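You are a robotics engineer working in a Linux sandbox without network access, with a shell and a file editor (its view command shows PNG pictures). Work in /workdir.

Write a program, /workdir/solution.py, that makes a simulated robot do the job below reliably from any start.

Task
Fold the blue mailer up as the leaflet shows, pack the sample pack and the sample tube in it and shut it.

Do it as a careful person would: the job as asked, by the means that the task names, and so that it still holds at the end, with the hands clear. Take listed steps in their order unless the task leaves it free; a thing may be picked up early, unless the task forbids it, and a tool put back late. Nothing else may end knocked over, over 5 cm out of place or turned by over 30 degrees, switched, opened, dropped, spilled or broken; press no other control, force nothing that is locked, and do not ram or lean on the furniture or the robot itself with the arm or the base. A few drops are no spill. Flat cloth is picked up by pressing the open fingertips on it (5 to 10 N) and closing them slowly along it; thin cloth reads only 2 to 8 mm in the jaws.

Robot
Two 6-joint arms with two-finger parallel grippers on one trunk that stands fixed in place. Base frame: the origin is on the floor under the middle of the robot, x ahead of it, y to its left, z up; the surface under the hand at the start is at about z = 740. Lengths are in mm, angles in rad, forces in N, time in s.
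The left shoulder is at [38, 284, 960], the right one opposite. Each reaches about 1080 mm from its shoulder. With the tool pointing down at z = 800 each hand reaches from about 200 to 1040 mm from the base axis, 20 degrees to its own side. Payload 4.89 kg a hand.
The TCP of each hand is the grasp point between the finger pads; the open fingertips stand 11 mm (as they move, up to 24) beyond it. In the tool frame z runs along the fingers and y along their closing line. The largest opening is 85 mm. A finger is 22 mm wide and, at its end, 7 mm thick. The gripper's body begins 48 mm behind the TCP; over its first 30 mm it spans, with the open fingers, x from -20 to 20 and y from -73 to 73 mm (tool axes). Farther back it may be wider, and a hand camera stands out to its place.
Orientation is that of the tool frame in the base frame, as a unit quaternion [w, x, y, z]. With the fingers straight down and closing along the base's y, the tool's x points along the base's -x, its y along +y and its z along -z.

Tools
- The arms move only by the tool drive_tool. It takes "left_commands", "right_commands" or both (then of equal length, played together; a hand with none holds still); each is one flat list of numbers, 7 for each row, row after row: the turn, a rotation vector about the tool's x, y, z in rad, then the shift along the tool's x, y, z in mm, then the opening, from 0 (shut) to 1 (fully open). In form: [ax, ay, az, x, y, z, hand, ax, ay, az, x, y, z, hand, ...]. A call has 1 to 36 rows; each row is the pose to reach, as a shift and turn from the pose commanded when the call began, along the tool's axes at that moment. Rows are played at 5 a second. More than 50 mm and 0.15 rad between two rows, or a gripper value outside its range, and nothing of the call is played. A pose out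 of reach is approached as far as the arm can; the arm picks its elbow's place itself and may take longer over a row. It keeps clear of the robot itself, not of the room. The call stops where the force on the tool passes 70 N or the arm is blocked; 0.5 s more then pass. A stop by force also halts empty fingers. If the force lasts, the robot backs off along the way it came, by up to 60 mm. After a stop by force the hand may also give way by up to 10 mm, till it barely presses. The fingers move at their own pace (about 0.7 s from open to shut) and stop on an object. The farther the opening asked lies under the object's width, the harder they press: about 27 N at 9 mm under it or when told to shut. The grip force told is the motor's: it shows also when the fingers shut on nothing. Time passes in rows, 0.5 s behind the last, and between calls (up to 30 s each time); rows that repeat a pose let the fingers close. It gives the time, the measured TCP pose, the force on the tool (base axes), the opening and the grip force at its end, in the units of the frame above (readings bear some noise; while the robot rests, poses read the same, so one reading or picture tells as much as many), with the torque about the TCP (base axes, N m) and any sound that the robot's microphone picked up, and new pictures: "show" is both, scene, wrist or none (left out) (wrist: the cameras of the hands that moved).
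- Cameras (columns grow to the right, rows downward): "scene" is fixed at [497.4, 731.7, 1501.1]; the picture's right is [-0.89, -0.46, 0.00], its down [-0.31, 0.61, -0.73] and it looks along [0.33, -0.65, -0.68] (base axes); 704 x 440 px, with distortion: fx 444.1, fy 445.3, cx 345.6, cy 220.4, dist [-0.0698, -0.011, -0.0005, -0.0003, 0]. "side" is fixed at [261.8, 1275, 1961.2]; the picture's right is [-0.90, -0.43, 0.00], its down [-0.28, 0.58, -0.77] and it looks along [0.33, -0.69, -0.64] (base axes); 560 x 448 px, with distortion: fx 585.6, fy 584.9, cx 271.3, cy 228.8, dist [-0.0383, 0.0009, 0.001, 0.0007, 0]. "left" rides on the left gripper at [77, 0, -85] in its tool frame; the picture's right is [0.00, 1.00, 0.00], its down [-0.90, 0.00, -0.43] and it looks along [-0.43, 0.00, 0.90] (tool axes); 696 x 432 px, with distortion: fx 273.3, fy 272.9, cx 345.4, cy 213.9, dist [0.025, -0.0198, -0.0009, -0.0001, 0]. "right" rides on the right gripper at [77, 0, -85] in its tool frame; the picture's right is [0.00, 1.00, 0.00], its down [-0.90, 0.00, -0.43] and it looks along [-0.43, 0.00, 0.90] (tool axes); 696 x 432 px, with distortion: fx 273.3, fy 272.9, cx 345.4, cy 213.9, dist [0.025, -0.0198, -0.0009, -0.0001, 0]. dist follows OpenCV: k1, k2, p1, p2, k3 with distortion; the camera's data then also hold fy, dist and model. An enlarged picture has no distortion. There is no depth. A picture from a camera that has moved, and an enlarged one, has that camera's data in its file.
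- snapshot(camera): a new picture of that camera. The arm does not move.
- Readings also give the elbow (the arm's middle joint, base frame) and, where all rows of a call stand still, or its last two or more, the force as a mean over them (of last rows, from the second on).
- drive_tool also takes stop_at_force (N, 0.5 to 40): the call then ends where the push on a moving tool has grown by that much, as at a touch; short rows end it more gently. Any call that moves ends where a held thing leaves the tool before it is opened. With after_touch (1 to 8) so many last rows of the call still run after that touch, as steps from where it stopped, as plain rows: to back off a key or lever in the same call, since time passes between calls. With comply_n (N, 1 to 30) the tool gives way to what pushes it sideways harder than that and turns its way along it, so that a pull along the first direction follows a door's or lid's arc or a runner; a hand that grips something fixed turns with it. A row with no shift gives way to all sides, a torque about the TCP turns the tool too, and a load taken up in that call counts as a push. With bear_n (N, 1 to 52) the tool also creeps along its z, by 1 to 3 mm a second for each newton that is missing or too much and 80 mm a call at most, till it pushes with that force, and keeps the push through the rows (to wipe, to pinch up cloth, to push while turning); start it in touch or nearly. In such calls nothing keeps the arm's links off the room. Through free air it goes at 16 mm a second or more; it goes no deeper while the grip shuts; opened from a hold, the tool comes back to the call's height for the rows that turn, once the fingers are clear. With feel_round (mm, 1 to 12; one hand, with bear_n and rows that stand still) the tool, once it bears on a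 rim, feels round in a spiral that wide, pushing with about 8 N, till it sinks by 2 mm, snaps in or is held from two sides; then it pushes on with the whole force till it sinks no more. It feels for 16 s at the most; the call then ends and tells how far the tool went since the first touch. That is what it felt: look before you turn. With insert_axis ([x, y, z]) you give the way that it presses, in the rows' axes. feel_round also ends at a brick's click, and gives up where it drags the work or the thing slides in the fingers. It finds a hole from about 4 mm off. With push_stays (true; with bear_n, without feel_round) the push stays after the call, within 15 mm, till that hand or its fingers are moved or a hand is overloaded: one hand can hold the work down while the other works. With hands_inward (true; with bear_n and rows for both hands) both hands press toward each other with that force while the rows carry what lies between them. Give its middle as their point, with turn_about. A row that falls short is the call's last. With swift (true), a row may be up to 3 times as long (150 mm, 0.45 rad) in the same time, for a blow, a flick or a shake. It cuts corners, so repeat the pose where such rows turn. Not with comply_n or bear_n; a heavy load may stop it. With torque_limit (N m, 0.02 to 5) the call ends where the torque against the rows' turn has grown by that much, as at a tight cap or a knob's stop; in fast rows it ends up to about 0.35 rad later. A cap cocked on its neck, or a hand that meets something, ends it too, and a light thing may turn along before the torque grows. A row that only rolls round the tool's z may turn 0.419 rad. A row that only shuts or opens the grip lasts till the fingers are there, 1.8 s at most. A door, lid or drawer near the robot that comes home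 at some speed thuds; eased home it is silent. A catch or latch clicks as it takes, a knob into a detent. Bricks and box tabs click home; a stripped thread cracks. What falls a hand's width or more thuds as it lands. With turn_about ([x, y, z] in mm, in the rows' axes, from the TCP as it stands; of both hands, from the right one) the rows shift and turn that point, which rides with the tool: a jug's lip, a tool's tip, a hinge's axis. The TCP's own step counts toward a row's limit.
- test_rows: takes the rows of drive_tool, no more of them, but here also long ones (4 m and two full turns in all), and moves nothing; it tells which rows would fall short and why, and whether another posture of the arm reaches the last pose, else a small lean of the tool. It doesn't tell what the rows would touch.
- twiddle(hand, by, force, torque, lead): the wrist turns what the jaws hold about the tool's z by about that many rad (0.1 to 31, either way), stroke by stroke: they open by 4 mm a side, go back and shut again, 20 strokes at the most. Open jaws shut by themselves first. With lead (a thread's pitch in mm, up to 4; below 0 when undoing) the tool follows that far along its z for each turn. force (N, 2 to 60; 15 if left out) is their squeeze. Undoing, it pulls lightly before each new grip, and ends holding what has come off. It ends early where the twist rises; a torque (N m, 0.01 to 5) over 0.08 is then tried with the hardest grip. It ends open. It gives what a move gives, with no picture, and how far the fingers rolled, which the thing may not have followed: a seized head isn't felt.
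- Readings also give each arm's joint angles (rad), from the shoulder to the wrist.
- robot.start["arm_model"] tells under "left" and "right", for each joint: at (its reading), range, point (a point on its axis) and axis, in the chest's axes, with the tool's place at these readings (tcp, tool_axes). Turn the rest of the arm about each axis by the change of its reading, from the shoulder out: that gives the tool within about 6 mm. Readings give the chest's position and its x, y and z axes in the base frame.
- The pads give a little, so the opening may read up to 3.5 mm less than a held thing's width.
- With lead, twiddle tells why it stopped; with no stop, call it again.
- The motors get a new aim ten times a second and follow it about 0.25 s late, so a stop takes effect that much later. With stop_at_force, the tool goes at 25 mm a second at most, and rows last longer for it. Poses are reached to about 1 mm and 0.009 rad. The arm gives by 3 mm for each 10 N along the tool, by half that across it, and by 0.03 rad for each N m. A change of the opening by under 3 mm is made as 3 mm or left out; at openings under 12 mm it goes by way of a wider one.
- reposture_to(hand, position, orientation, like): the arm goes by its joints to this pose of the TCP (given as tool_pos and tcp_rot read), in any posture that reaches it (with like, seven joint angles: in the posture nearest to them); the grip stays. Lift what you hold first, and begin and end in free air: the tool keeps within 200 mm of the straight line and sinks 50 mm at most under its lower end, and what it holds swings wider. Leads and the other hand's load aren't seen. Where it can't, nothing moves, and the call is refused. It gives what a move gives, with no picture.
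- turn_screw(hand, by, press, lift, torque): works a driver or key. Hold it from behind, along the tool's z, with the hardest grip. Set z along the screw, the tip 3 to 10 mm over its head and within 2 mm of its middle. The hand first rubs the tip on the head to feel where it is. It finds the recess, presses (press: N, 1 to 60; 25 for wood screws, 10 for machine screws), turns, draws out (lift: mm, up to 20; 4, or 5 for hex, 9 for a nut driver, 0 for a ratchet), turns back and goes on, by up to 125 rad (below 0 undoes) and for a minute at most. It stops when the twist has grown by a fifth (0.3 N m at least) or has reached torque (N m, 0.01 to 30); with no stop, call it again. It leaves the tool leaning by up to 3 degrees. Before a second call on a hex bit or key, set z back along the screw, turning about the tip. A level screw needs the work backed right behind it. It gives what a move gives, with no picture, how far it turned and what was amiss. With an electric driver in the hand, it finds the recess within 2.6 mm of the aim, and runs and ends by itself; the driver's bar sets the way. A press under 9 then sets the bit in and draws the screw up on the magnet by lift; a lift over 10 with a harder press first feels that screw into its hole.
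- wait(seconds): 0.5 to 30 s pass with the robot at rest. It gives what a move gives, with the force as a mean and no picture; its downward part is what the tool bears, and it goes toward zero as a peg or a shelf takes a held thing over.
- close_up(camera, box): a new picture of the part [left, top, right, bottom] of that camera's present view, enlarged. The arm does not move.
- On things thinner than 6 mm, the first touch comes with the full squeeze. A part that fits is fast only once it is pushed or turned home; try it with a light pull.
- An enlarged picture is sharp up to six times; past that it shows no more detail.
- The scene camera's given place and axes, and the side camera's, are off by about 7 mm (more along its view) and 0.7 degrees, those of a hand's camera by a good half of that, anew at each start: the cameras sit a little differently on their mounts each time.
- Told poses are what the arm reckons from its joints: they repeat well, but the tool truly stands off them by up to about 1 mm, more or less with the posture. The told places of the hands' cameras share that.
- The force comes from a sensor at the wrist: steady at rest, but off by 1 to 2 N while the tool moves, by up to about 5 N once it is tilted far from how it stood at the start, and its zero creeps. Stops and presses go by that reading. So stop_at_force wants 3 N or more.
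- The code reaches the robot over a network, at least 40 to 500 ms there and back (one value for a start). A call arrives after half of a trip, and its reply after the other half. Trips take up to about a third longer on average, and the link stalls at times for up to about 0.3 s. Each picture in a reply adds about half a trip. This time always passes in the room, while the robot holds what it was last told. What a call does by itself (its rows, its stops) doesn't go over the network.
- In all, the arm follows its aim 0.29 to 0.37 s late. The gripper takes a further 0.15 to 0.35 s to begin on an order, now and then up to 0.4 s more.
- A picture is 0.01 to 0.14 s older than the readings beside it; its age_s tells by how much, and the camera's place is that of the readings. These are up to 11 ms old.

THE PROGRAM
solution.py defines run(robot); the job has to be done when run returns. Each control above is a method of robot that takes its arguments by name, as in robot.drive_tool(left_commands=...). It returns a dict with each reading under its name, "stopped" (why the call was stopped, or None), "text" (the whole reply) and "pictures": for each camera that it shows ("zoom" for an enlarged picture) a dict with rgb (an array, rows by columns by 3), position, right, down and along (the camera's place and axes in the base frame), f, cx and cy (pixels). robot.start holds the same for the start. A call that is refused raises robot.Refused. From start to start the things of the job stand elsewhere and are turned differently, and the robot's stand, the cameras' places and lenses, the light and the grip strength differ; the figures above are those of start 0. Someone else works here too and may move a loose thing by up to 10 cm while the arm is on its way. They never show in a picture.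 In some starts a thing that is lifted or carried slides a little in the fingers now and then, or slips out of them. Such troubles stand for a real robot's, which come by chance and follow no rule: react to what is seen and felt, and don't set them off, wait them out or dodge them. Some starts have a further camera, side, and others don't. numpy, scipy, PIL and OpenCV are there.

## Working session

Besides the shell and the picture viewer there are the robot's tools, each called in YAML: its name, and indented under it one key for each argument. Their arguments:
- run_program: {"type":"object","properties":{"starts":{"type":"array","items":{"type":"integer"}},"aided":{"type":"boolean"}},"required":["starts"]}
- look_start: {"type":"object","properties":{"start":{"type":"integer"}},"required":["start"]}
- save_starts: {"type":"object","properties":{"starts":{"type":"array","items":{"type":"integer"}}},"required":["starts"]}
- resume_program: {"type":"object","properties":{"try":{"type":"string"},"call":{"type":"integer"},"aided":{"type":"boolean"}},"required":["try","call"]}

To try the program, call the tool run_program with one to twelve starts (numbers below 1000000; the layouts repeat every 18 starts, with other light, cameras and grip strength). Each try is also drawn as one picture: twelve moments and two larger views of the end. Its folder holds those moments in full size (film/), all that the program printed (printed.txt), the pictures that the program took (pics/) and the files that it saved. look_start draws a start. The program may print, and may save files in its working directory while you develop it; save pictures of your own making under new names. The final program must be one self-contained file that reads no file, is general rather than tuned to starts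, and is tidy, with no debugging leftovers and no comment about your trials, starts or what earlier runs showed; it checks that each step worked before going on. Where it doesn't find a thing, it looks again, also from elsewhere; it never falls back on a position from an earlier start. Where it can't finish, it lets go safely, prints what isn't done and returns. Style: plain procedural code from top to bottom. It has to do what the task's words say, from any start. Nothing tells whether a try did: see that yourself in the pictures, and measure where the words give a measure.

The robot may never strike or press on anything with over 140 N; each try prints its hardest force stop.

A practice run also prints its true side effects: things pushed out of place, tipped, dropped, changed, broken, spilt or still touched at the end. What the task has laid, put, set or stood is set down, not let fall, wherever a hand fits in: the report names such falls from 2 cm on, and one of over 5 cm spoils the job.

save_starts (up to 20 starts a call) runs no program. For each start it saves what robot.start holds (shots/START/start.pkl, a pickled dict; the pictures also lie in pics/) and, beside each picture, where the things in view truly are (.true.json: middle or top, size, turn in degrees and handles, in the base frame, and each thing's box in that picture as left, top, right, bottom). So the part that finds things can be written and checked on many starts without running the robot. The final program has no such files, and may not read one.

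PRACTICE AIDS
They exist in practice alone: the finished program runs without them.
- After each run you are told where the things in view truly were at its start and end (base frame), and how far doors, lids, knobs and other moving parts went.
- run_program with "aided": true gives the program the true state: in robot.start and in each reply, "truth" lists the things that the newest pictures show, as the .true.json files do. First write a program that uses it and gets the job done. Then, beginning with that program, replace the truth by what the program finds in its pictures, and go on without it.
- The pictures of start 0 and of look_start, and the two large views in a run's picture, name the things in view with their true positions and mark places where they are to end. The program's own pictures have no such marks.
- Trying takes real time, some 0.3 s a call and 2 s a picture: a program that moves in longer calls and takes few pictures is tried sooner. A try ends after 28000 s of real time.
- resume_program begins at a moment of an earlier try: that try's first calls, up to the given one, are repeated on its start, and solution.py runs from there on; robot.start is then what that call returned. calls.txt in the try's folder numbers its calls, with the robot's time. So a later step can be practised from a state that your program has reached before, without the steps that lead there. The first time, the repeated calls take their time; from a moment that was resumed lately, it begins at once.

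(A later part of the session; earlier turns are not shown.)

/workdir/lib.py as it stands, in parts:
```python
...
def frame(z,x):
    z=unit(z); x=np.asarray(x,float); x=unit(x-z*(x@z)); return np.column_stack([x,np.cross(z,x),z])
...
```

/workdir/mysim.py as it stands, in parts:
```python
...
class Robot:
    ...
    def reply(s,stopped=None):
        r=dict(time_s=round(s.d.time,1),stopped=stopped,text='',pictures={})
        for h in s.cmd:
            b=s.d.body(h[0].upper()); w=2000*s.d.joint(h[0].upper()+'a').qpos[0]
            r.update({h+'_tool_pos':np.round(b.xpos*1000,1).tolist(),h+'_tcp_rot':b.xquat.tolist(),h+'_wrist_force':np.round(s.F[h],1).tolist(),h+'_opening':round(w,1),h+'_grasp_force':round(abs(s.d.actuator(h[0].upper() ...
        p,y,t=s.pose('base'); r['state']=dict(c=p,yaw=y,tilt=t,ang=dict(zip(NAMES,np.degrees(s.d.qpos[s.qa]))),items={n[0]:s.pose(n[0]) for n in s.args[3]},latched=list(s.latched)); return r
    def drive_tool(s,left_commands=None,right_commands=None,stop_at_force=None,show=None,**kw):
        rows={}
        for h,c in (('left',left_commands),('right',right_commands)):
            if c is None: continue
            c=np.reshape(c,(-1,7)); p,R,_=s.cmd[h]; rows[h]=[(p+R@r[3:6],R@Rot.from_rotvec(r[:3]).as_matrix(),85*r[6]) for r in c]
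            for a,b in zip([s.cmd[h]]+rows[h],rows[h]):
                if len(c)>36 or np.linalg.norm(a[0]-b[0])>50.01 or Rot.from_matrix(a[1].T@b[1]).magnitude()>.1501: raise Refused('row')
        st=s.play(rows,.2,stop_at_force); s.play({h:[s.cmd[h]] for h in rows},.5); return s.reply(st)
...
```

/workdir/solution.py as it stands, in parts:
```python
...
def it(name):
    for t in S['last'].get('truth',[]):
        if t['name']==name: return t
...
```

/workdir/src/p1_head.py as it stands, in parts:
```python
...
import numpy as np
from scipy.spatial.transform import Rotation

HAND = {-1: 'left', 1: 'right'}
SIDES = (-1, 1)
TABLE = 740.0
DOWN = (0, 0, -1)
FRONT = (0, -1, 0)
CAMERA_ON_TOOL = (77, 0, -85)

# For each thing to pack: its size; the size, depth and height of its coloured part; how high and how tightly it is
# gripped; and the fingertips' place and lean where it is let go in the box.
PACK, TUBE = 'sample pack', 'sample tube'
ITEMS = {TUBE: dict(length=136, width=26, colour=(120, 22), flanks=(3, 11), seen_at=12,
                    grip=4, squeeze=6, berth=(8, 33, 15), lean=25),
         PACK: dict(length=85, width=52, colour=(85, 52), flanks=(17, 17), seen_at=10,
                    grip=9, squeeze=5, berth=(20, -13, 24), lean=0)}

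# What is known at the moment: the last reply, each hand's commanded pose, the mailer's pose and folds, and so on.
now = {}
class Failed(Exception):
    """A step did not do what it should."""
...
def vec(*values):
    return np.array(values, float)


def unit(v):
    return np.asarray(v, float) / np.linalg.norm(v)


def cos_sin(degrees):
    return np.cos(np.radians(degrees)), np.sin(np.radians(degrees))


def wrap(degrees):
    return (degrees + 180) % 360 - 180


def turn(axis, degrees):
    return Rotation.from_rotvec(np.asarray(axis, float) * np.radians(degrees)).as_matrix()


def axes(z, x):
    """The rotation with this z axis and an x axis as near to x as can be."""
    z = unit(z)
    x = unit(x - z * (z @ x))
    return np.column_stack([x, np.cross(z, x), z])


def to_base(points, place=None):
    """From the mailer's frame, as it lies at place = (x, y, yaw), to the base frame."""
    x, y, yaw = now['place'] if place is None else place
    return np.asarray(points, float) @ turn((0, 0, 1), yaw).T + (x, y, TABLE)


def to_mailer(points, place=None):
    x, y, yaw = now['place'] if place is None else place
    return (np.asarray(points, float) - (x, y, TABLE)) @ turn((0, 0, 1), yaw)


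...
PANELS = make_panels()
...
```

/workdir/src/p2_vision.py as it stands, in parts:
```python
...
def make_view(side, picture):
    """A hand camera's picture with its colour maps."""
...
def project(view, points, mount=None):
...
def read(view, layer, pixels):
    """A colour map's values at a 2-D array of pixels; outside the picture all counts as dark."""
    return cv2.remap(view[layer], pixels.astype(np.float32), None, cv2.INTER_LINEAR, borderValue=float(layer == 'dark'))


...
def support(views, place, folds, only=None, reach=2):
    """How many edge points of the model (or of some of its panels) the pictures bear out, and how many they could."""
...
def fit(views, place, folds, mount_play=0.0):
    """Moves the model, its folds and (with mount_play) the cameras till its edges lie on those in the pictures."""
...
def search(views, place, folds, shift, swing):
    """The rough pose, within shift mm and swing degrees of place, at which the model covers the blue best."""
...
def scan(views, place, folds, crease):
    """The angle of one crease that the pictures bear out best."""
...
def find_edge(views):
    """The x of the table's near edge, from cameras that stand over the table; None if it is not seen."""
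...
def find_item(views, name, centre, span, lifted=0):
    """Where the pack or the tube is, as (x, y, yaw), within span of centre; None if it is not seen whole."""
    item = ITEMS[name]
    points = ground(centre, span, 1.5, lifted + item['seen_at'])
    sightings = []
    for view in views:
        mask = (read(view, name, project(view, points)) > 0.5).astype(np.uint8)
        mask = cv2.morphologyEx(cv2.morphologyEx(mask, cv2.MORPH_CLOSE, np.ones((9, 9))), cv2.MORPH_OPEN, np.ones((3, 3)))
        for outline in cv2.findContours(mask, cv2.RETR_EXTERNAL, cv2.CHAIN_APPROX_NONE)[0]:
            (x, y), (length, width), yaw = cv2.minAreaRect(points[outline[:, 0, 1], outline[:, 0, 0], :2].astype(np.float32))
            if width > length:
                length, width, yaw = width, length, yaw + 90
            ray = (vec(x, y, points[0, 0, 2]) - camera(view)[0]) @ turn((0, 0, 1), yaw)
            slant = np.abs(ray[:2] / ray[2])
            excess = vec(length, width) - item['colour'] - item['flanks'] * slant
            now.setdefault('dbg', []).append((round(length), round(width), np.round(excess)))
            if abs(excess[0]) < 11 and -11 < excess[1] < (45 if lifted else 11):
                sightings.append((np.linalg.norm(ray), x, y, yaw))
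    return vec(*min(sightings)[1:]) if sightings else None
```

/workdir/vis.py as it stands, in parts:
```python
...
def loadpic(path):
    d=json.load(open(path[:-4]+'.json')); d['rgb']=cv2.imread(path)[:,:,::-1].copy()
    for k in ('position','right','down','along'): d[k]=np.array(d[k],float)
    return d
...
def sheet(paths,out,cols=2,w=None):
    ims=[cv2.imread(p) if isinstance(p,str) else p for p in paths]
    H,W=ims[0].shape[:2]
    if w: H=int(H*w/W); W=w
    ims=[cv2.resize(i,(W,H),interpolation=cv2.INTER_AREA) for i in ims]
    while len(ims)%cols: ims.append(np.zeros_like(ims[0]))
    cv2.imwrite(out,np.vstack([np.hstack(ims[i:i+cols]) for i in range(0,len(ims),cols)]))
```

```bash
cd /workdir; cat > src/p3_motion.py <<'E'


# ---------------------------------------------------------------- moving
# A hand's pose is (position, rotation, opening) in the base frame.

def finger_length(opening):
    """How far the fingertips stand beyond the TCP."""
    return np.sqrt(57.5 ** 2 - (opening / 2 - 5.7) ** 2) - 33


def tips_at(point, z=DOWN, x=FRONT, opening=0, facing=None, back=0, place=None):
    """The pose that has the fingertips at a point, with these tool axes, all in the mailer's frame.

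    With facing, it is the fingers' side that faces this way, back mm behind their end, that touches the point.
    """
    place = now['place'] if place is None else place
    rotation = axes(z, x)
    point = point + (back - finger_length(opening)) * rotation[:, 2]
    if facing is not None:
        across = np.abs(facing @ rotation)
        point = point - vec(*facing) * (11 * across[0] + (opening / 2 + (6.5 if back < 7 else 12.5)) * across[1])
    return to_base(point, place), turn(UP, place[2]) @ rotation, opening


def shifted(pose, du=0, dv=0, dz=0):
    return pose[0] + turn(UP, now['place'][2]) @ (du, dv, dz), pose[1], pose[2]


def lifted(s, height=160):
    """The hand's present pose, raised to at least this height over the table."""
    return shifted(now['pose'][s], dz=max(0, TABLE + height - now['pose'][s][0][2]))


def viewpoint(eye, target):
    """The pose at which a hand's camera looks from eye to target, both in the mailer's frame."""
    along = unit(vec(*target) - eye)
    below = axes(along, DOWN)[:, 0]
    rotation = turn(UP, now['place'][2]) @ axes(along + 0.24 * below, below)
    return to_base(eye) - rotation @ CAMERA_ON_TOOL, rotation, 85


def shoulder(s):
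    return vec(60, -420 * s, 960)


def spare_reach(s, pose):
    """By how much the arm could stretch further at this pose."""
    z = pose[1][:, 2]
    wrist = pose[0] - 242 * z - shoulder(s)
    heading = np.arctan2(wrist[1], wrist[0]) - s * np.arcsin(134 / np.hypot(*wrist[:2]))
    ahead = vec(np.cos(heading), np.sin(heading), 0)
    wrist = wrist - 100 * unit(np.cross(z, np.cross(UP, ahead)))
    return 817 - np.hypot(wrist @ ahead, wrist[2])


def within_reach(s, pose):
    """The pose, drawn in toward the shoulder as far as the arm needs."""
    while spare_reach(s, pose) < 8:
        pose = (pose[0] + 4 * unit((shoulder(s) - pose[0]) * (1, 1, 0)), *pose[1:])
    return pose


def note(reply):
    now['reply'] = reply
    now['clicks'] += sum(line.count('click') for line in reply['text'].splitlines() if 'heard' in line)


def reading(s, name):
    return now['reply'][f'{HAND[s]}_{name}']


def adopt_measured_poses():
    for s in SIDES:
        rotation = Rotation.from_quat(np.roll(reading(s, 'tcp_rot'), -1)).as_matrix()
        now['pose'][s] = (vec(*reading(s, 'tool_pos')), rotation, now['pose'][s][2])


def as_row(start, pose):
    """A pose as drive_tool takes it: the turn and shift from start along its axes, and the opening."""
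    return [*Rotation.from_matrix(start[1].T @ pose[1]).as_rotvec(), *((pose[0] - start[0]) @ start[1]), pose[2] / 85]


def split_into_rows(paths, step, swing):
    longest = max(map(len, paths.values()))
    paths = {s: [now['pose'][s], *path, *path[-1:] * (longest - len(path))] for s, path in paths.items()}
    rows = []
    for i in range(longest):
        legs = {s: vec(*as_row(path[i], path[i + 1])) for s, path in paths.items()}
        count = int(max(max(np.linalg.norm(leg[:3]) / swing, np.linalg.norm(leg[3:6]) / step) for leg in legs.values())) + 1
        for share in np.arange(1, count + 1) / count:
            rows.append({s: (path[i][0] + share * (path[i + 1][0] - path[i][0]),
                             path[i][1] @ Rotation.from_rotvec(share * legs[s][:3]).as_matrix(), path[i + 1][2])
                         for s, path in paths.items()})
    return rows


def move(paths, step=40, swing=0.14, show='none', **options):
    """Takes each hand through its list of poses, in step. Gives whether a touch ended the move early."""
    rows, restarts = split_into_rows(paths, step, swing), 0
    while rows:
        batch, before = rows[:36], dict(now['pose'])
        commands = {HAND[s] + '_commands': [float(value) for row in batch for value in as_row(before[s], row[s])]
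                    for s in batch[0]}
        note(now['robot'].drive_tool(show=show if len(rows) <= 36 else 'none', **commands, **options))
        now['pose'].update(batch[-1])
        stopped = now['reply']['stopped']
        if 'out of reach' in now['reply']['text']:
            adopt_measured_poses()
            raise Failed('a pose is out of reach')
        if not stopped:
            rows = rows[36:]
            continue
        row = re.search(r'row (\d+)', stopped)
        done = min(int(row[1]), len(batch)) - 1 if row else len(batch) - 1
        now['pose'].update(batch[done])
        adopt_measured_poses()
        if 'held thing' in stopped and restarts < 6:
            # Card that slides off the fingers stops the arms as a lost load would; a true loss shows in the grip.
            rows = split_into_rows({s: [row.get(s, before[s]) for row in rows[done:]] for s in SIDES}, 49, 0.148)
            restarts += 1
        elif 'stop_at_force' in options:
            return True
        else:
            raise Failed('the arm was stopped: ' + stopped)
    return False


def set_opening(s, opening):
    move({s: [(*now['pose'][s][:2], opening)] * 2})


def wait(seconds):
    note(now['robot'].wait(seconds=seconds))


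def hold_down(s, pose, other_path):
    """Presses the mailer on the table with one hand's fingertips, while the other hand goes along its path."""
    move({s: [shifted(pose, dz=130), shifted(pose, dz=12)], -s: other_path})
    move({s: [shifted(pose, dz=-7)]}, step=8)
    if reading(s, 'wrist_force')[2] < 4:
        raise Failed('the hand does not bear on the mailer')


def on_card(u, v, opening, z=DOWN, x=FRONT):
    return tips_at((u, v, 3), z, x, opening, facing=DOWN)


def back_off():
    """Lets go of whatever is pinched and draws both hands back along their fingers."""
    for s in SIDES:
        position, rotation, opening = now['pose'][s]
        if position[2] < TABLE + 260:
            set_opening(s, min(85, reading(s, 'opening') + 16))
            move({s: [(position - 90 * rotation[:, 2], *now['pose'][s][1:])]}, step=20)


# ---------------------------------------------------------------- looking

def hand_views():
    return [make_view(s, now['reply']['pictures'][HAND[s]]) for s in SIDES if HAND[s] in now['reply']['pictures']]


def measure(views, expected):
    """Fits the model to the pictures, with the named creases at any angle. Gives whether they bear it out."""
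    for shift, swing in ((0, 0), (42, 30), (126, 60)):
        place, folds = now['place'], {**now['folds'], **expected}
        if shift:
            place = search(views, place, folds, shift, swing)
        place = fit(views, place, folds)[0]
        for name in expected:
            folds[name] = scan(views, place, folds, name)
        for _ in range(2):
            place, folds, _ = fit(views, place, folds)
        seen, total = support(views, place, folds)
        if seen > max(0.7 * total, 150):
            now.update(place=place, folds=folds, views=views)
            return True
    return False


def look(expected=None):
    """Takes the hands to where they see the mailer, and measures how it lies and how far it is folded."""
    expected = now['unsure'] = now['unsure'] if expected is None else expected
    for u, v, z in ((230, -170, 310), (260, -80, 340), (190, -220, 360)):
        move({s: [lifted(s), viewpoint((s * u, v, z), (0, 10, 40))] for s in SIDES}, show='wrist')
        if measure(hand_views(), expected):
            now['unsure'] = {}
            return
    raise Failed('the mailer cannot be made out in the pictures')


def from_above(x, y, z=340, opening=85):
    return vec(x, y, TABLE + z), axes(DOWN, (-1, 0, 0)), opening


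def survey():
    """Finds the blank and the table's edge, and learns from the blank how the hand cameras sit on their mounts."""
    for x, y in ((600, 200), (680, 260), (560, 330)):
        move({s: [lifted(s, 300), from_above(x, -s * y)] for s in SIDES}, show='wrist')
        views = hand_views()
        place = fit(views, search(views, (x + 180, 0, 0), now['folds'], 252, 180), now['folds'])[0]
        seen, total = support(views, place, now['folds'], reach=5)
        if seen > max(0.7 * total, 150):
            break
    else:
        raise Failed('the mailer is not found')
    now['place'] = vec(*to_base(BLANK_MIDDLE, place)[:2], -90)
    for u, v, z in ((240, -170, 330), (290, 30, 340)):
        move({s: [within_reach(s, viewpoint((s * u, v, z), (0, 0, 0)))] for s in SIDES}, show='wrist')
        views += hand_views()
    for _ in range(2):
        place, _, now['mount'] = fit(views, place, now['folds'], mount_play=1)
    now.update(place=place, views=views, edge=find_edge(views[-2:]) or find_edge(views))
    seen, total = support(views, place, now['folds'])
    if seen < 0.8 * total or now['edge'] is None:
        raise Failed('the mailer or the edge of the table cannot be made out')


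def look_for(name):
    """Finds the pack or the tube on the table: in the newest pictures, or else from above, here and there."""
    spot = find_item(now['views'], name, (now['edge'] + 250, 0), 640)
    for x, y in ((60, 340), (170, 440), (170, 230), (0, 520)):
        if spot is None:
            move({s: [lifted(s, 320), from_above(now['edge'] + x, -s * y)] for s in SIDES}, show='wrist')
            spot = find_item(hand_views(), name, (now['edge'] + 250, 0), 700)
    if spot is None:
        raise Failed(f'the {name} is not found')
    return spot
E
cat > src/p4_items.py <<'E'


# ---------------------------------------------------------------- handling the pack and the tube

def grasp_pose(s, name, spot, height, opening):
    """The pose with the jaws across a thing and their lowest corner at a height; it leans if the thing lies far off."""
    along = vec(*cos_sin(spot[2]), 0)
    along *= 1 if along @ (-1, -s, 0) > 0 else -1
    outward = unit((vec(*spot[:2], 0) - shoulder(s)) * (1, 1, 0))
    for lean in np.arange(0, 1.3, 0.1):
        rotation = axes(DOWN + lean * (outward + along * (along @ outward)) / 2, along)
        position = vec(*spot[:2], TABLE) - finger_length(ITEMS[name]['width']) * rotation[:, 2]
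        if spare_reach(s, (position + (0, 0, 45), rotation)) > 8:
            break
    corner = np.abs(rotation[2, :2]) @ (11, opening / 2 + 6.5)
    return within_reach(s, (position + (0, 0, height + corner), rotation, opening))


def holds(s, name):
    return abs(reading(s, 'opening') - ITEMS[name]['width']) < 4.5 and reading(s, 'grasp_force') > 5


def pick_up(name, spot):
    """Grips a thing and lifts it a little, following it if it has been moved. Gives the hand and where the thing lay."""
    item = ITEMS[name]
    s, wide = (1 if spot[1] < 0 else -1), item['width'] + 28
    above = grasp_pose(s, name, spot, 130, wide)
    move({s: [lifted(s, 300), within_reach(s, shifted(above, dz=150))]})
    for _ in range(8):
        for height in (130, 32):
            move({s: [grasp_pose(s, name, spot, height, wide)]}, show='wrist')
            seen = find_item(hand_views(), name, spot, 210)
            if seen is None:
                break
            steady = np.linalg.norm((seen - spot)[:2]) < 8 and abs(wrap(2 * (seen - spot)[2])) < 12
            spot = seen
            if not steady:
                break
        else:
            move({s: [grasp_pose(s, name, spot, item['grip'], wide)]}, stop_at_force=8)
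            if now['pose'][s][0][2] < grasp_pose(s, name, spot, item['grip'] + 4, wide)[0][2]:
                move({s: [grasp_pose(s, name, spot, item['grip'], item['width'] - item['squeeze'])] * 3})
                wait(0.5)
                if holds(s, name):
                    now['held'] = s
                    move({s: [shifted(now['pose'][s], dz=CARRY)]}, step=12)
                if holds(s, name):
                    return s, spot
                now['held'] = None
                set_opening(s, wide)
        move({s: [within_reach(s, shifted(now['pose'][s], dz=max(0, above[0][2] - now['pose'][s][0][2])))]})
        if seen is None and height == 130:
            raise Failed(f'the {name} is no longer where it was')
    raise Failed(f'the {name} could not be gripped')


def set_down(s):
    """Lowers what the hand holds till it touches, lets go and lifts the hand."""
    move({s: [shifted(now['pose'][s], dz=TABLE + 14 - now['pose'][s][0][2])]}, step=4, stop_at_force=3)
    set_opening(s, min(85, reading(s, 'opening') + 16))
    now['held'] = None
    move({s: [within_reach(s, lifted(s))]})


def footprint(name, spot, margin=0):
    half = vec(ITEMS[name]['length'], ITEMS[name]['width']) / 2 + margin
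    return to_base([(a * half[0], b * half[1], 0) for a in np.linspace(-1, 1, 7) for b in (-1, 0, 1)], spot)


def free_spot(name, spot, taken):
    """The nearest place on bare table, well within reach, that keeps clear of the taken points; None if there is none."""
    s = 1 if spot[1] < 0 else -1
    spots = [vec(now['edge'] + x, -s * y, spot[2]) for x in range(110, 320, 20) for y in range(240, 440, 20)]
    for candidate in sorted(spots, key=lambda candidate: np.linalg.norm(candidate - spot)):
        around = footprint(name, candidate, 25)[None]
        bare = np.max([read(view, 'grey', project(view, around)) for view in now['views']], 0).min() > 70
        in_reach = np.linalg.norm(candidate[:2] - shoulder(s)[:2]) < 860
        if bare and in_reach and taken.query(footprint(name, candidate)[:, :2])[0].min() > 45:
            return candidate
    return None


def carry_aside(s, name, spot, target):
    position, rotation, opening = now['pose'][s]
    move({s: [(position + (*(target - spot)[:2], 0), rotation, opening)]}, step=20)
    if not holds(s, name):
        now['held'] = None
        raise Failed(f'the {name} slipped out of the fingers')
    set_down(s)


def swept_points(places):
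    """The ground that the blank and the hands round it cover at these places, for nearest-point queries."""
    outline = np.concatenate([panel['rim'][::2, :2] for panel in PANELS.values()] + [np.reshape(CORNER_PAIRS, (-1, 2)) * 1.1])
    hands = [(s * u, v) for s in SIDES for v in range(-120, 181, 15) for u in range(150, 270 - abs(v) // 2, 15)]
    points = [to_base(np.pad(outline, ((0, 0), (0, 1))), place) for place in places]
    return cKDTree(np.concatenate(points + [to_base(np.pad(hands, ((0, 0), (0, 1))), places[-1])])[:, :2])


def clear_the_way(name):
    """Moves the pack or the tube aside if it lies where the blank is to be slid and folded."""
    places = [now['place']]
    while not lies_at(places[-1], FOLDING) and len(places) < 400:
        places += plan_slide(places[-1])[1]
    taken = swept_points(places)
    spot = look_for(name)
    if taken.query(footprint(name, spot)[:, :2])[0].min() > 18 or free_spot(name, spot, taken) is None:
        return
    s, spot = pick_up(name, spot)
    target = free_spot(name, spot, taken)
    carry_aside(s, name, spot, spot if target is None else target)
    look()


def in_box(name):
    floor = np.dstack([*np.meshgrid(np.arange(-92, 93, 2), np.arange(-56, 57, 2)), np.full((57, 93), 15)])
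    area = max(4 * read(view, name, project(view, to_base(floor))).sum() for view in now['views'])
    return area > 0.2 * np.prod(ITEMS[name]['colour'])


def pack(name):
    """Lays the tube along the back wall, or the pack in front of it."""
    if in_box(name):
        return
    item = ITEMS[name]
    s, spot = pick_up(name, look_for(name))
    if now['pose'][s][1][2, 2] > -0.9999:
        nearer = spot + (*(130 * unit((shoulder(s)[:2] - spot[:2]))), 0)
        carry_aside(s, name, spot, nearer)
        s, spot = pick_up(name, nearer)
    grip = now['pose'][s][2]
    u, v, z = item['berth']

    def over(u, v, z, lean=0, opening=grip):
        return tips_at((u, v, z), (0, *vec(*cos_sin(lean))[::-1] * (1, -1)), (s, 0, 0), opening)

    low = item['grip'] + CARRY
    move({s: [over(s * max(abs(to_mailer(now['pose'][s][0])[0]), 230), -10, low), over(s * 215, -30, low)]}, step=25, show='wrist')
    seen = find_item(hand_views(), name, now['pose'][s][0], 150, lifted=CARRY)
    u = -s * u - (0 if seen is None else np.clip(to_mailer((*seen[:2], 0))[0] - s * 215, -25, 25))
    way_in = [(s * 215, -42, 86), (s * 90, -46, 86), (u, -30, 86), (u, (v - 20) / 2, 62, item['lean']), (u, v, z + 16, item['lean'])]
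    for points in (way_in[:1], way_in[1:], []):
        if not holds(s, name):
            now['held'] = None
            raise Failed(f'the {name} slipped out of the fingers')
        if points:
            move({s: [over(*point) for point in points]}, step=25)
    move({s: [over(u, v, z, item['lean'])]}, step=4, stop_at_force=4)
    set_opening(s, item['width'] + 7)
    now['held'] = None
    move({s: [over(*point[:3], *point[3:] or [0], item['width'] + 7) for point in way_in[:1:-1]]
          + [over(s * 40, -60, 190, 0, item['width'] + 7)]}, step=25)
    look()
    if not in_box(name):
        raise Failed(f'the {name} is not seen in the box')
E
python3 - <<'E'
s=open('/workdir/src/p1_head.py').read()
s=s.replace("from scipy.spatial.transform","from scipy.spatial import cKDTree\nfrom scipy.spatial.transform")
s=s.replace("DOWN = (0, 0, -1)\n","UP = (0, 0, 1)\nDOWN = (0, 0, -1)\n").replace("turn((0, 0, 1),","turn(UP,")
s=s.replace("""CAMERA_ON_TOOL = (77, 0, -85)
""","""CAMERA_ON_TOOL = (77, 0, -85)
CARRY = 16
BLANK_MIDDLE = (0, 62, 0)

# How far behind the table's edge the base lies: while the front wall overhangs it, and while the side flaps do.
FOLDING, OVERHANGING = 80, 20

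# Fingertips in two opposite notches of the flat blank's outline cage it.
CORNER_PAIRS = [((-170.5, 70), (170.5, -70)), ((-170.5, -70), (170.5, 70)),
                ((-170.5, -70), (104.5, 245)), ((-104.5, 245), (170.5, -70))]
""")
open('/workdir/src/p1_head.py','w').write(s)
s=open('/workdir/src/p2_vision.py').read()
s=s.replace("turn((0, 0, 1),","turn(UP,").replace("            now.setdefault('dbg', []).append((round(length), round(width), np.round(excess)))\n","")
open('/workdir/src/p2_vision.py','w').write(s)
E
grep -h "STOP\|stopped in" runs/*/log.txt | sed 's/row [0-9]*/row N/; s/[0-9.]* N/X N/g' | cut -c1-170 | sort | uniq -c | sort -rn | head; sed -n 1,60p runs/021_start16/log.txt | cut -c1-170
```

```text
      7   STOP stopped in rowX N (right hand): the held thing left the tool; the commanded pose is now the measured one
      2   STOP stopped in rowX N (left hand): the force on the tool passed its limit at X N (the readings are from after the 
      1 RuntimeError: stopped in rowX N (left hand): the force on the tool passed its limit at X N (the readings are from after the stop); the commanded pose is now the measured 
      1   STOP stopped in rowX N (left hand): the held thing left the tool; the commanded pose is now the measured one
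      1   STOP stopped in rowX N (left hand): the force on the tool passed its limit at X N (the readings are from after the stop); the commanded pose is now the measured one
      1       > stopped in rowX N (right hand): the held thing left the tool; the commanded pose is now the measured one
      1       > stopped in rowX N (left hand): the force on the tool passed its limit at X N (the readings are from after the stop); the commanded pose is now the measured one
[1] 0.0 start: ([704.0, 94.0], -87.0, 0)  | lF=[0, 0, 0] w=85 rF=[0, 0, 0] w=85 e=0
[3] 6.0 caged: ([704.0, 94.0], -87.0, 0)  | lF=[0, 0, 0] w=0 rF=[0, 0, 0] w=0 e=0
[5] 9.9 moved: ([662.0, 0.0], -88.0, 0)  | lF=[0, 0, -1] w=0 rF=[-1, 0, 0] w=0 e=1
[6] 9.9 c: ([662.0, 0.0], -88.0, 0)  | lF=[0, 0, -1] w=0 rF=[-1, 0, 0] w=0 e=1
[8] 15.5 T1 hold: ([662.0, 0.0], -88.0, 0)  | lF=[0, 4, -1] w=0 rF=[0, -1, 11] w=51 e=6
[10] 19.5 T1 up: ([701.0, 2.0], -89.0, 67) bw=66 fw=5 lid=2 | lF=[0, 3, -2] w=0 rF=[0, -1, 12] w=52 e=6
[11] 22.9 T1 down: ([670.0, 1.0], -89.0, 26) bw=26 fw=1 | lF=[0, 4, -1] w=0 rF=[-1, 1, 10] w=52 e=6
[13] 31.2 back hold: ([664.0, 2.0], -89.0, 0) lid=0 | lF=[-1, 1, -1] w=0 rF=[1, -2, 14] w=71 e=6
[15] 36.0 back up: ([664.0, 2.0], -89.0, 0) bw=106 lid=9 | lF=[-1, 2, -2] w=0 rF=[1, -2, 14] w=71 e=6
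[17] 39.4 slid: ([664.0, 2.0], -89.0, 0) bw=132 lid=2 | lF=[0, 0, 2] w=0 rF=[0, -2, 15] w=71 e=6
[19] 41.6 back over: ([663.0, 2.0], -89.0, 0) bw=143 lid=-4 lbe=-18 rbe=-18 | lF=[-3, 7, 8] w=0 rF=[1, -2, 14] w=71 e=6
[21] 55.7 back free: ([663.0, 2.0], -89.0, 0) bw=84 lid=1 rbe=-9 lbe=-9 | lF=[-1, 1, -1] w=0 rF=[2, -2, 15] w=71 e=6
[23] 61.8 front hold: ([663.0, 2.0], -89.0, 0)  | lF=[0, 4, -2] w=0 rF=[1, -3, 12] w=72 e=6
[25] 65.8 front over: ([666.0, 4.0], -90.0, 0) fw=142 bw=82 lfe=-15 rfe=-15 | lF=[1, -7, 9] w=0 rF=[0, 3, 11] w=72 e=6
[27] 76.9 front free: ([666.0, 4.0], -90.0, 0) fw=85 lfe=-8 rfe=-8 | lF=[0, 3, -1] w=0 rF=[0, 2, 11] w=72 e=6
[28] 76.9 walls: ([666.0, 4.0], -90.0, 0)  | lF=[0, 3, -1] w=0 rF=[0, 2, 11] w=72 e=6
  STOP stopped in row 3 (right hand): the held thing left the tool; the commanded pose is now the measured one
[33] 87.9 ear -1 -1: ([666.0, 4.0], -90.0, 0) lfe=160 fw=78 | lF=[-1, -1, 0] w=0 rF=[0, -1, 12] w=37 e=6
[35] 95.5 free: ([666.0, 4.0], -90.0, 0) lfe=93 | lF=[0, 0, -1] w=0 rF=[1, 0, 12] w=37 e=6
[37] 100.9 ear -1 1: ([666.0, 4.0], -90.0, 0) lbe=158 bw=76 | lF=[-1, 0, 0] w=0 rF=[0, 0, 12] w=37 e=6
[39] 108.8 free: ([666.0, 4.0], -90.0, 0) lbe=92 lfe=74 | lF=[0, 0, -1] w=0 rF=[1, -1, 12] w=37 e=6
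[43] 117.8 ear 1 -1: ([666.0, 4.0], -90.0, 0) rfe=160 | lF=[-1, -2, 12] w=36 rF=[1, 2, 0] w=0 e=6
[45] 125.4 free: ([666.0, 4.0], -90.0, 0) rfe=93 | lF=[-2, -2, 12] w=37 rF=[-1, 1, -1] w=0 e=6
[47] 130.8 ear 1 1: ([666.0, 4.0], -90.0, 0) rbe=158 | lF=[0, -2, 12] w=37 rF=[1, -1, -1] w=0 e=6
[49] 138.4 free: ([666.0, 4.0], -90.0, 0) rbe=91 rfe=75 | lF=[-2, -2, 12] w=37 rF=[-1, 0, -1] w=0 e=6
[50] 138.4 ears: ([666.0, 4.0], -90.0, 0)  | lF=[-2, -2, 12] w=37 rF=[-1, 0, -1] w=0 e=6
[52] 144.8 pinch: ([666.0, 3.0], -90.0, 0) fw=86 | lF=[0, -1, 0] w=0 rF=[0, 1, 1] w=3 e=1
[55] 148.9 slid: ([612.0, 4.0], -90.0, 0)  | lF=[0, 0, 0] w=0 rF=[0, 0, 0] w=30 e=0
[56] 148.9 P2: ([612.0, 4.0], -90.0, 0)  | lF=[0, 0, 0] w=0 rF=[0, 0, 0] w=30 e=0
  STOP stopped in row 5 (left hand): the force on the tool passed its limit at 70 N (the readings are from after the 
```

```bash
cd /workdir; ls runs/021_start16 | head -20; cat runs/021_start16/solution.py 2>/dev/null | head -60; sed -n 60,75p runs/021_start16/log.txt | cut -c1-250; echo; cut -c1-170 runs/022_start16/log.txt | head -60
```

```text
calls.txt
film
film.png
log.txt
pics
printed.txt
solution.py
import sys
sys.path.insert(0,'/workdir')
import real
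from steps import *
def run(robot):
    real.attach(robot); log('start',1); locate()
    cage((657,0),-90,1); log('c',1); locate()
    crease_back(); back_wall(); front_wall(); log('walls',1); ears(-1); ears(1); log('ears',1)
    locate(); slide((0,611-S['O'][0],0)); log('P2',1); locate(); side_crease(-1); locate(); side_crease(1); locate(); slide((0,660-S['O'][0],0)); log('P3',1); locate()
    side_close(-1); side_lock(-1); real.zoom((-100,0,40),70)

[1] 138.5 start: ([666.0, 4.0], -90.0, 0) fw=78 bw=76 lbe=92 lfe=74 rbe=91 rfe=75 | lF=[-2, -2, 12] w=37 rF=[0, 0, -1] w=0 e=0
      > taken
[3] 145.0 pinch: ([666.0, 3.0], -90.0, 0) fw=86 | lF=[0, 0, 0] w=0 rF=[0, 1, 1] w=3 e=6
[6] 149.1 slid: ([599.0, 3.0], -90.0, 0)  | lF=[1, 0, 0] w=0 rF=[0, 0, 0] w=30 e=7
[7] 149.1 P2: ([599.0, 3.0], -90.0, 0)  | lF=[1, 0, 0] w=0 rF=[0, 0, 0] w=30 e=7
[10] 158.1 chain up: ([599.0, 3.0], -90.0, 0) liw=7 lwt=8 low=27 | lF=[-1, 0, -2] w=36 rF=[1, -3, 15] w=24 e=7
[13] 161.3 deep: ([599.0, 3.0], -90.0, 0) liw=3 lwt=5 | lF=[-2, 0, -1] w=14 rF=[1, -3, 16] w=24 e=7
[14] 163.1 gripped: ([600.0, 3.0], -90.0, 0) liw=1 low=32 fw=84 | lF=[-1, 2, -1] w=3 rF=[1, -2, 15] w=24 e=7
[16] 165.5 wall up: ([600.0, 3.0], -90.0, 0) lwt=-1 low=90 lfe=90 fw=82 | lF=[-2, -2, 5] w=3 rF=[1, -2, 15] w=24 e=7
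[19] 171.7 bent: ([601.0, -2.0], -90.0, 0) liw=6 lwt=96 low=38 lfe=86 | lF=[-4, 2, 8] w=3 rF=[0, 1, 0] w=85 e=4
[21] 179.4 eased: ([600.0, -3.0], -90.0, 0) liw=3 lwt=62 lfe=83 | lF=[1, 0, 0] w=3 rF=[0, 1, -1] w=85 e=6
[24] 182.5 creased: ([600.0, -3.0], -90.0, 0) lwt=56 | lF=[0, 0, 0] w=30 rF=[0, 1, -1] w=85 e=6
[27] 190.7 chain up: ([601.0, -3.0], -90.0, 0) riw=7 rwt=8 row=29 | lF=[-2, -7, 26] w=25 rF=[0, -1, -2] w=37 e=6
[30] 193.9 deep: ([601.0, -3.0], -90.0, 0) riw=1 rwt=3 row=32 | lF=[-1, -6, 26] w=25 rF=[1, 0, -1] w=13 e=6
[31] 195.7 gripped: ([601.0, -3.0], -90.0, 0) riw=-1 rwt=1 row=36 | lF=[-2, -6, 26] w=25 rF=[0, 2, -1] w=3 e=6
[33] 198.1 wall up: ([601.0, -3.0], -90.0, 0) row=89 rfe=89 | lF=[-1, -5, 26] w=25 rF=[2, 2, 1] w=3 e=6
[36] 203.5 bent: ([601.0, -2.0], -90.0, 0) riw=8 rwt=91 row=41 | lF=[0, 0, 0] w=85 rF=[0, -1, 3] w=3 e=6
[38] 211.1 eased: ([600.0, -1.0], -90.0, 0) riw=4 rwt=56 row=44 | lF=[0, -1, 0] w=85 rF=[0, 0, 0] w=3 e=6
[41] 214.3 creased: ([600.0, -1.0], -90.0, 0) riw=1 rwt=52 | lF=[0, -1, 0] w=85 rF=[0, 0, 0] w=30 e=7
[43] 220.1 pinch: ([600.0, -2.0], -90.0, 1) fw=85 bw=74 low=39 | lF=[0, 0, 0] w=0 rF=[0, 1, -1] w=3 e=6
[46] 224.4 slid: ([660.0, -1.0], -90.0, 0)  | lF=[0, -1, 0] w=0 rF=[0, 0, 0] w=30 e=6
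[47] 224.4 P3: ([660.0, -1.0], -90.0, 0)  | lF=[0, -1, 0] w=0 rF=[0, 0, 0] w=30 e=6
[50] 233.1 outer up: ([660.0, -2.0], -90.0, 0) low=88 lfe=89 | lF=[-3, 2, -2] w=85 rF=[1, -4, 15] w=24 e=6
[52] 234.3 over: ([660.0, -2.0], -90.0, 0) lwt=54 | lF=[-1, 1, -1] w=52 rF=[2, -4, 15] w=24 e=6
[54] 235.9 over: ([660.0, -2.0], -90.0, 0) lwt=64 liw=8 low=90 lbe=100 | lF=[0, 1, 2] w=44 rF=[1, -4, 15] w=24 e=7
[56] 237.5 over: ([660.0, -2.0], -90.0, 0) lwt=56 liw=40 lfe=99 fw=84 | lF=[-1, -2, 7] w=38 rF=[2, -3, 15] w=24 e=7
[58] 240.4 inner down: ([660.0, -2.0], -90.0, 0) lwt=33 liw=103 lfe=95 lbe=93 | lF=[0, -2, 28] w=30 rF=[1, -2, 14] w=24 e=8
[60] 242.2 low: ([660.0, -2.0], -90.0, 0) liw=111 lwt=36 lfe=92 lbe=89 bw=76 | lF=[1, 0, 36] w=35 rF=[1, -2, 14] w=24 e=13
[61] 244.5 close: ([660.0, -2.0], -90.0, 0) liw=113 lwt=43 | lF=[3, 3, 24] w=29 rF=[1, -3, 14] w=24 e=7
[62] 246.5 close: ([660.0, -2.0], -90.0, 0) liw=115 lwt=51 lfe=90 bw=79 | lF=[4, 5, 15] w=22 rF=[1, -3, 15] w=24 e=7
[63] 248.5 close: ([660.0, -2.0], -90.0, 0) lwt=57 | lF=[1, 5, 11] w=17 rF=[1, -4, 15] w=24 e=7
[64] 250.3 close: ([660.0, -2.0], -90.0, 0) liw=119 lwt=60 bw=82 | lF=[-2, 1, 2] w=10 rF=[1, -4, 15] w=24 e=7
[66] 251.9 pinched: ([660.0, -2.0], -90.0, 0) liw=114 lwt=65 | lF=[-2, 1, 1] w=10 rF=[2, -4, 15] w=24 e=7
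```

```bash
cd /workdir; grep -n "def back_wall\|def front_wall\|back up\|def lid_push\|def ears\|def ear_push\|def slide\|def cage" *.py runs/*/solution.py | cut -c1-160; wc -l -c steps.py; ls -la __pycache__; for r in 017 018 020; do echo == $r; cat runs/${r}_start16/solution.py | cut -c1-260; done; cut -c1-150 runs/020_start16/log.txt | head -24
```

```text
steps.py:31:def lid_push(th):
steps.py:34:def back_wall(top=134):
steps.py:40:def front_wall(top=138):
steps.py:49:def ear_push(s,f,e,wall=82):
steps.py:54:def ears(s,top=163):
steps.py:64:def slide(d,wall=86):
steps.py:107:def cage(c,yaw,dg):
  282 18808 steps.py
total 100
drwxr-xr-x 2 agent agent  4096 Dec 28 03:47 .
drwxr-xr-x 8 agent agent  4096 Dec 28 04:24 ..
-rw-r--r-- 1 agent agent 17705 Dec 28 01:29 lib.cpython-313.pyc
-rw-r--r-- 1 agent agent  8256 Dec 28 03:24 real.cpython-313.pyc
-rw-r--r-- 1 agent agent 58839 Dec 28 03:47 steps.cpython-313.pyc
== 017
import sys
sys.path.insert(0,'/workdir')
import real
from steps import *
def run(robot):
    real.attach(robot); S['left_w']=0.
    log('start',1); locate()
    for i in range(5):
        move(-1,up(pose('left'),-2.5)); log(f'drag {i}')
    lib.zoom('scene',(-100,0,40),60)
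    q=pose('right')
    move(1,[up(q,10),up(q,90),G((40,-60,160),(-.6,.3,-.7),(0,-1,0),0),G((-99,-45,85),(-.6,.4,-.7),(0,-1,0),0,n=(0,0,-1)),G((-99,-45,72),(-.6,.4,-.7),(0,-1,0),0,n=(0,0,-1))]); log('above',1)
    for i in range(5):
        move(1,up(pose('right'),-2.5)); log(f'press {i}')
    lib.zoom('scene',(-100,0,40),60)
    move(1,up(pose('right'),40)); log('off')
    q=pose('left'); move(-1,[(q[0],q[1],30)]*2); log('open',1)
== 018
import sys
sys.path.insert(0,'/workdir')
import real
from steps import *
def run(robot):
    real.attach(robot); S['left_w']=0.
    log('start',1); locate()
    real.zoom((-100,0,40),70)
    q=pose('right')
    move(1,[up(q,10),up(q,90),G((40,-60,160),(-.6,.3,-.7),(0,-1,0),0),G((-99,-45,85),(-.6,.4,-.7),(0,-1,0),0,n=(0,0,-1)),G((-99,-45,72),(-.6,.4,-.7),(0,-1,0),0,n=(0,0,-1))]); log('above',1)
    for i in range(6):
        move(1,up(pose('right'),-2.5)); log(f'press {i}')
    real.zoom((-100,0,40),70)
    move(1,up(pose('right'),40)); log('off')
    q=pose('left'); move(-1,[(q[0],q[1],30)]*2); log('open',1)
== 020
import sys
sys.path.insert(0,'/workdir')
import real
from steps import *
def run(robot):
    real.attach(robot); S['left_w']=0.
    log('start',1); locate()
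    q=pose('right'); T=lambda u,z: G((u,-44,z),(-.6,0,-.8),(0,-1,0),0,n=(0,0,-1))
    move(1,[up(q,10),up(q,90),T(0,140),T(-99,95),T(-99,72)]); log('above',1)
    move(1,T(-99,61),step=3); log('press')
    l=pose('left')
    for w in (12.5,15.5):
        move(-1,[(l[0]+S['M']@A((w-9.2)/2,0,0),l[1],w)]*3); log(f'w {w}')
    move(-1,[(l[0]+S['M']@A(.8,0,0),l[1],10.8)]*3); log('w 10.8'); wait(2); log('waited')
    move(1,T(-99,57),step=3); log('press more')
    real.zoom((-100,0,40),70)
    move(1,up(pose('right'),40)); log('off')
    move(-1,[(l[0],l[1],30)]*2); log('open',1)
[1] 201.5 start: ([613.0, 0.0], -89.0, 0) liw=121 low=90 lfe=90 lwt=58 rfe=72 rbe=88 fw=91 bw=83 | lF=[-3, 0, 0] w=9 rF=[1, 1, 6] w=60 e=0
[3] 206.1 above: ([613.0, -1.0], -89.0, 0) rfe=74 | lF=[0, 1, 0] w=9 rF=[0, 0, -1] w=0 e=40
      > right hand out of reach, approached as far as the arm can: row 18 (row 18: the arm would meet the other arm; short by 27.0 mm and 0.0 rad)
[4] 207.8 press: ([613.0, -1.0], -89.0, 0)  | lF=[0, 0, 0] w=9 rF=[1, 0, 0] w=0 e=40
[5] 209.2 w 12.5: ([613.0, 0.0], -89.0, 0) liw=120 lwt=56 fw=83 | lF=[-1, 1, -1] w=13 rF=[1, -1, 0] w=0 e=40
[6] 210.6 w 15.5: ([613.0, -1.0], -89.0, 0) lwt=52 | lF=[-2, 1, 0] w=16 rF=[3, -1, -1] w=0 e=40
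[7] 212.6 w 10.8: ([613.0, 0.0], -89.0, 0) liw=122 lwt=55 | lF=[-1, 1, 0] w=11 rF=[1, -1, -1] w=0 e=40
[7] 215.2 waited: ([613.0, -1.0], -89.0, 0) liw=120 lwt=59 | lF=[-1, 1, 0] w=10 rF=[1, -1, 0] w=0 e=40
[8] 216.4 press more: ([613.0, -1.0], -89.0, 0)  | lF=[-1, 1, 0] w=10 rF=[1, -1, -1] w=0 e=40
[11] 217.8 off: ([613.0, -1.0], -89.0, 0) lbe=90 | lF=[0, 1, 1] w=10 rF=[1, 0, -2] w=0 e=30
      > right hand out of reach, approached as far as the arm can: row 1 (row 1: the arm would meet the other arm; short by 14.0 mm and 0.0 rad)
[13] 219.4 open: ([612.0, 8.0], -89.0, 0) liw=110 lwt=47 | lF=[-1, 0, 0] w=30 rF=[1, 0, -1] w=0 e=30
```

```bash
cd /workdir; sed -n 28,48p steps.py | cut -c1-260; grep -rl "back up" --include=* . /tmp/*.py 2>/dev/null | head; sed -n 11,22p runs/021_start16/calls.txt | cut -c1-200; ls runs/021_start16/pics | grep png | head -12 | tr '\n' ' '; grep -h "back\|front" runs/015_start16/log.txt runs/019_start1/log.txt | cut -c1-150
```

```text
    move(1,[up(H,120),up(H,12)],[shift(L(0),(0,-45,80)),shift(L(0),(0,-45,-12))]); press(1,H); log('T1 hold')
    move(-1,[shift(L(0),(0,0,-10))]+[L(t) for t in range(0,71,10)],step=30); log('T1 up',1)
    move(-1,[L(t) for t in range(60,-1,-15)]+[shift(L(0),(0,-5,-10)),shift(L(0),(0,-50,-10))]); log('T1 down')
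def lid_push(th):
    c,sn=cs(th); d=A(0,c,sn); n=A(0,-sn,c); z=A(.8,np.interp(th,(25,90,135),(.3,0,.15)),-.58)
    return G(A(-87.5,61.4,1.5)+200*d-1.5*n,z,-d,0,n=n,back=16)
def back_wall(top=134):
    H=hold_pose(0,-28,(0,.76,-.65),(0,-1,0),70); p=lid_push(16)
    q=pose('right'); far=shift(p,(-75,-20,10))
    move(1,[up(q,60),shift(up(H,90),(40,0,0)),shift(up(H,70),(30,0,0)),up(H,12)],[up(pose('left'),60),G((-200,-100,170),(.5,.5,-.7),(0,-1,0)),up(far,60),far]); press(1,H); locate(); log('back hold',1)
    move(-1,[p]+[lid_push(t) for t in list(range(28,top-5,12))+[top]],step=35); log('back over',1); wait(7)
    move(-1,[lid_push(t) for t in (120,105,90,75,66)]+[shift(lid_push(66),(-70,0,0))]); log('back free')
def front_wall(top=138):
    H=hold_pose(15,18,(0,0,-1),(0,-1,0),70)
    def L(th):
        c,sn=cs(th); n=A(0,sn,c); z=A(.4,.87,-np.interp(th,(20,120),(.42,.9)))
        return G(A(-30,-61.4-51*c,1.5+51*sn)-1.5*n,z,(0,0,-1),0,n=n,back=np.interp(th,(15,35),(6,0)))
    q=pose('right')
    move(1,[up(q,30),up(H,60),up(H,40),up(H,12)],[up(pose('left'),0),G((-220,-80,170),(.5,.5,-.7),(0,-1,0)),shift(L(0),(-20,-60,80)),shift(L(0),(0,-45,-12))]); press(1,H); locate(); log('front hold')
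    move(-1,[shift(L(0),(0,0,-10))]+[L(t) for t in list(range(0,top-5,15))+[top]],step=20); log('front over',1); wait(7)
    move(-1,[L(t) for t in (115,95,75,62)]+[shift(L(62),(0,-30,20))]); log('front free')
./runs/021_start16/log.txt
11 22.9 s drive_tool
12 29.9 s drive_tool
13 31.2 s drive_tool
14 36.0 s drive_tool
15 36.2 s snapshot
16 39.4 s drive_tool
17 39.6 s snapshot
18 41.6 s drive_tool
19 41.8 s snapshot
20 50.5 s wait
21 55.7 s drive_tool
22 60.5 s drive_tool
000_left.png 000_right.png 000_scene.png 000_side.png 001_scene.png 007_scene.png 012_scene.png 019_scene.png 021_scene.png 023_scene.png 032_scene.png 036_scene.png [13] 32.3 back hold: ([667.0, 2.0], -89.0, 0)  | lF=[-1, 1, -1] w=0 rF=[1, -2, 13] w=71 e=6 miss []
[15] 38.1 back over: ([667.0, 2.0], -89.0, 0) lid=8 bw=129 | lF=[0, 1, 0] w=0 rF=[0, -2, 13] w=71 e=6 miss []
[17] 49.7 back free: ([667.0, 2.0], -89.0, 0) bw=72 lid=1 | lF=[-1, 1, -1] w=0 rF=[1, -2, 14] w=71 e=6 miss []
[19] 53.3 front hold: ([674.0, 1.0], -89.0, 0)  | lF=[0, 1, -2] w=0 rF=[0, -5, 12] w=72 e=6 miss ['tf']
[21] 57.7 front over: ([672.0, 1.0], -88.0, 0) bw=70 | lF=[0, 2, 1] w=0 rF=[-1, 1, 2] w=70 e=7 miss ['tf']
[23] 67.7 front free: ([672.0, 1.0], -88.0, 0)  | lF=[-1, 3, -1] w=0 rF=[-1, 0, 4] w=70 e=7 miss ['tf']
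[8] 20.7 front hold: ([657.0, 2.0], -90.0, 0)  | lF=[-2, 3, 1] w=0 rF=[1, -3, 14] w=71 e=6
[10] 24.2 front over: ([658.0, 3.0], -90.0, 0) fw=130 | lF=[-1, -2, 1] w=0 rF=[0, -1, 13] w=71 e=6
[12] 34.3 front free: ([658.0, 3.0], -90.0, 0) fw=76 | lF=[-2, 3, 1] w=0 rF=[0, 0, 12] w=71 e=6
```

```bash
cd /workdir; python3 - <<'E'
import vis,cv2,numpy as np
ims=[]
for n in ('019','021','023','032'):
    c=vis.loadpic(f'runs/021_start16/pics/{n}_scene.png'); q=vis.project(c,np.array([640,20,830.])).astype(int)
    im=c['rgb'][max(0,q[1]-95):q[1]+85,max(0,q[0]-120):q[0]+120,::-1]; ims.append(cv2.resize(im,(720,540),interpolation=cv2.INTER_CUBIC))
vis.sheet(ims,'/tmp/w.png',2)
E
ls /tmp/*.py /tmp/st_* 2>/dev/null; ls /tmp/bash_jobs.*/ | wc -l
```

```text
/tmp/st_box.pkl
/tmp/st_creased.pkl
/tmp/st_ears.pkl
/tmp/st_low.pkl
/tmp/st_one.pkl
/tmp/st_packed.pkl
/tmp/st_roll.pkl
/tmp/st_tucked.pkl
/tmp/st_walls.pkl
/tmp/st_wings.pkl
1
```

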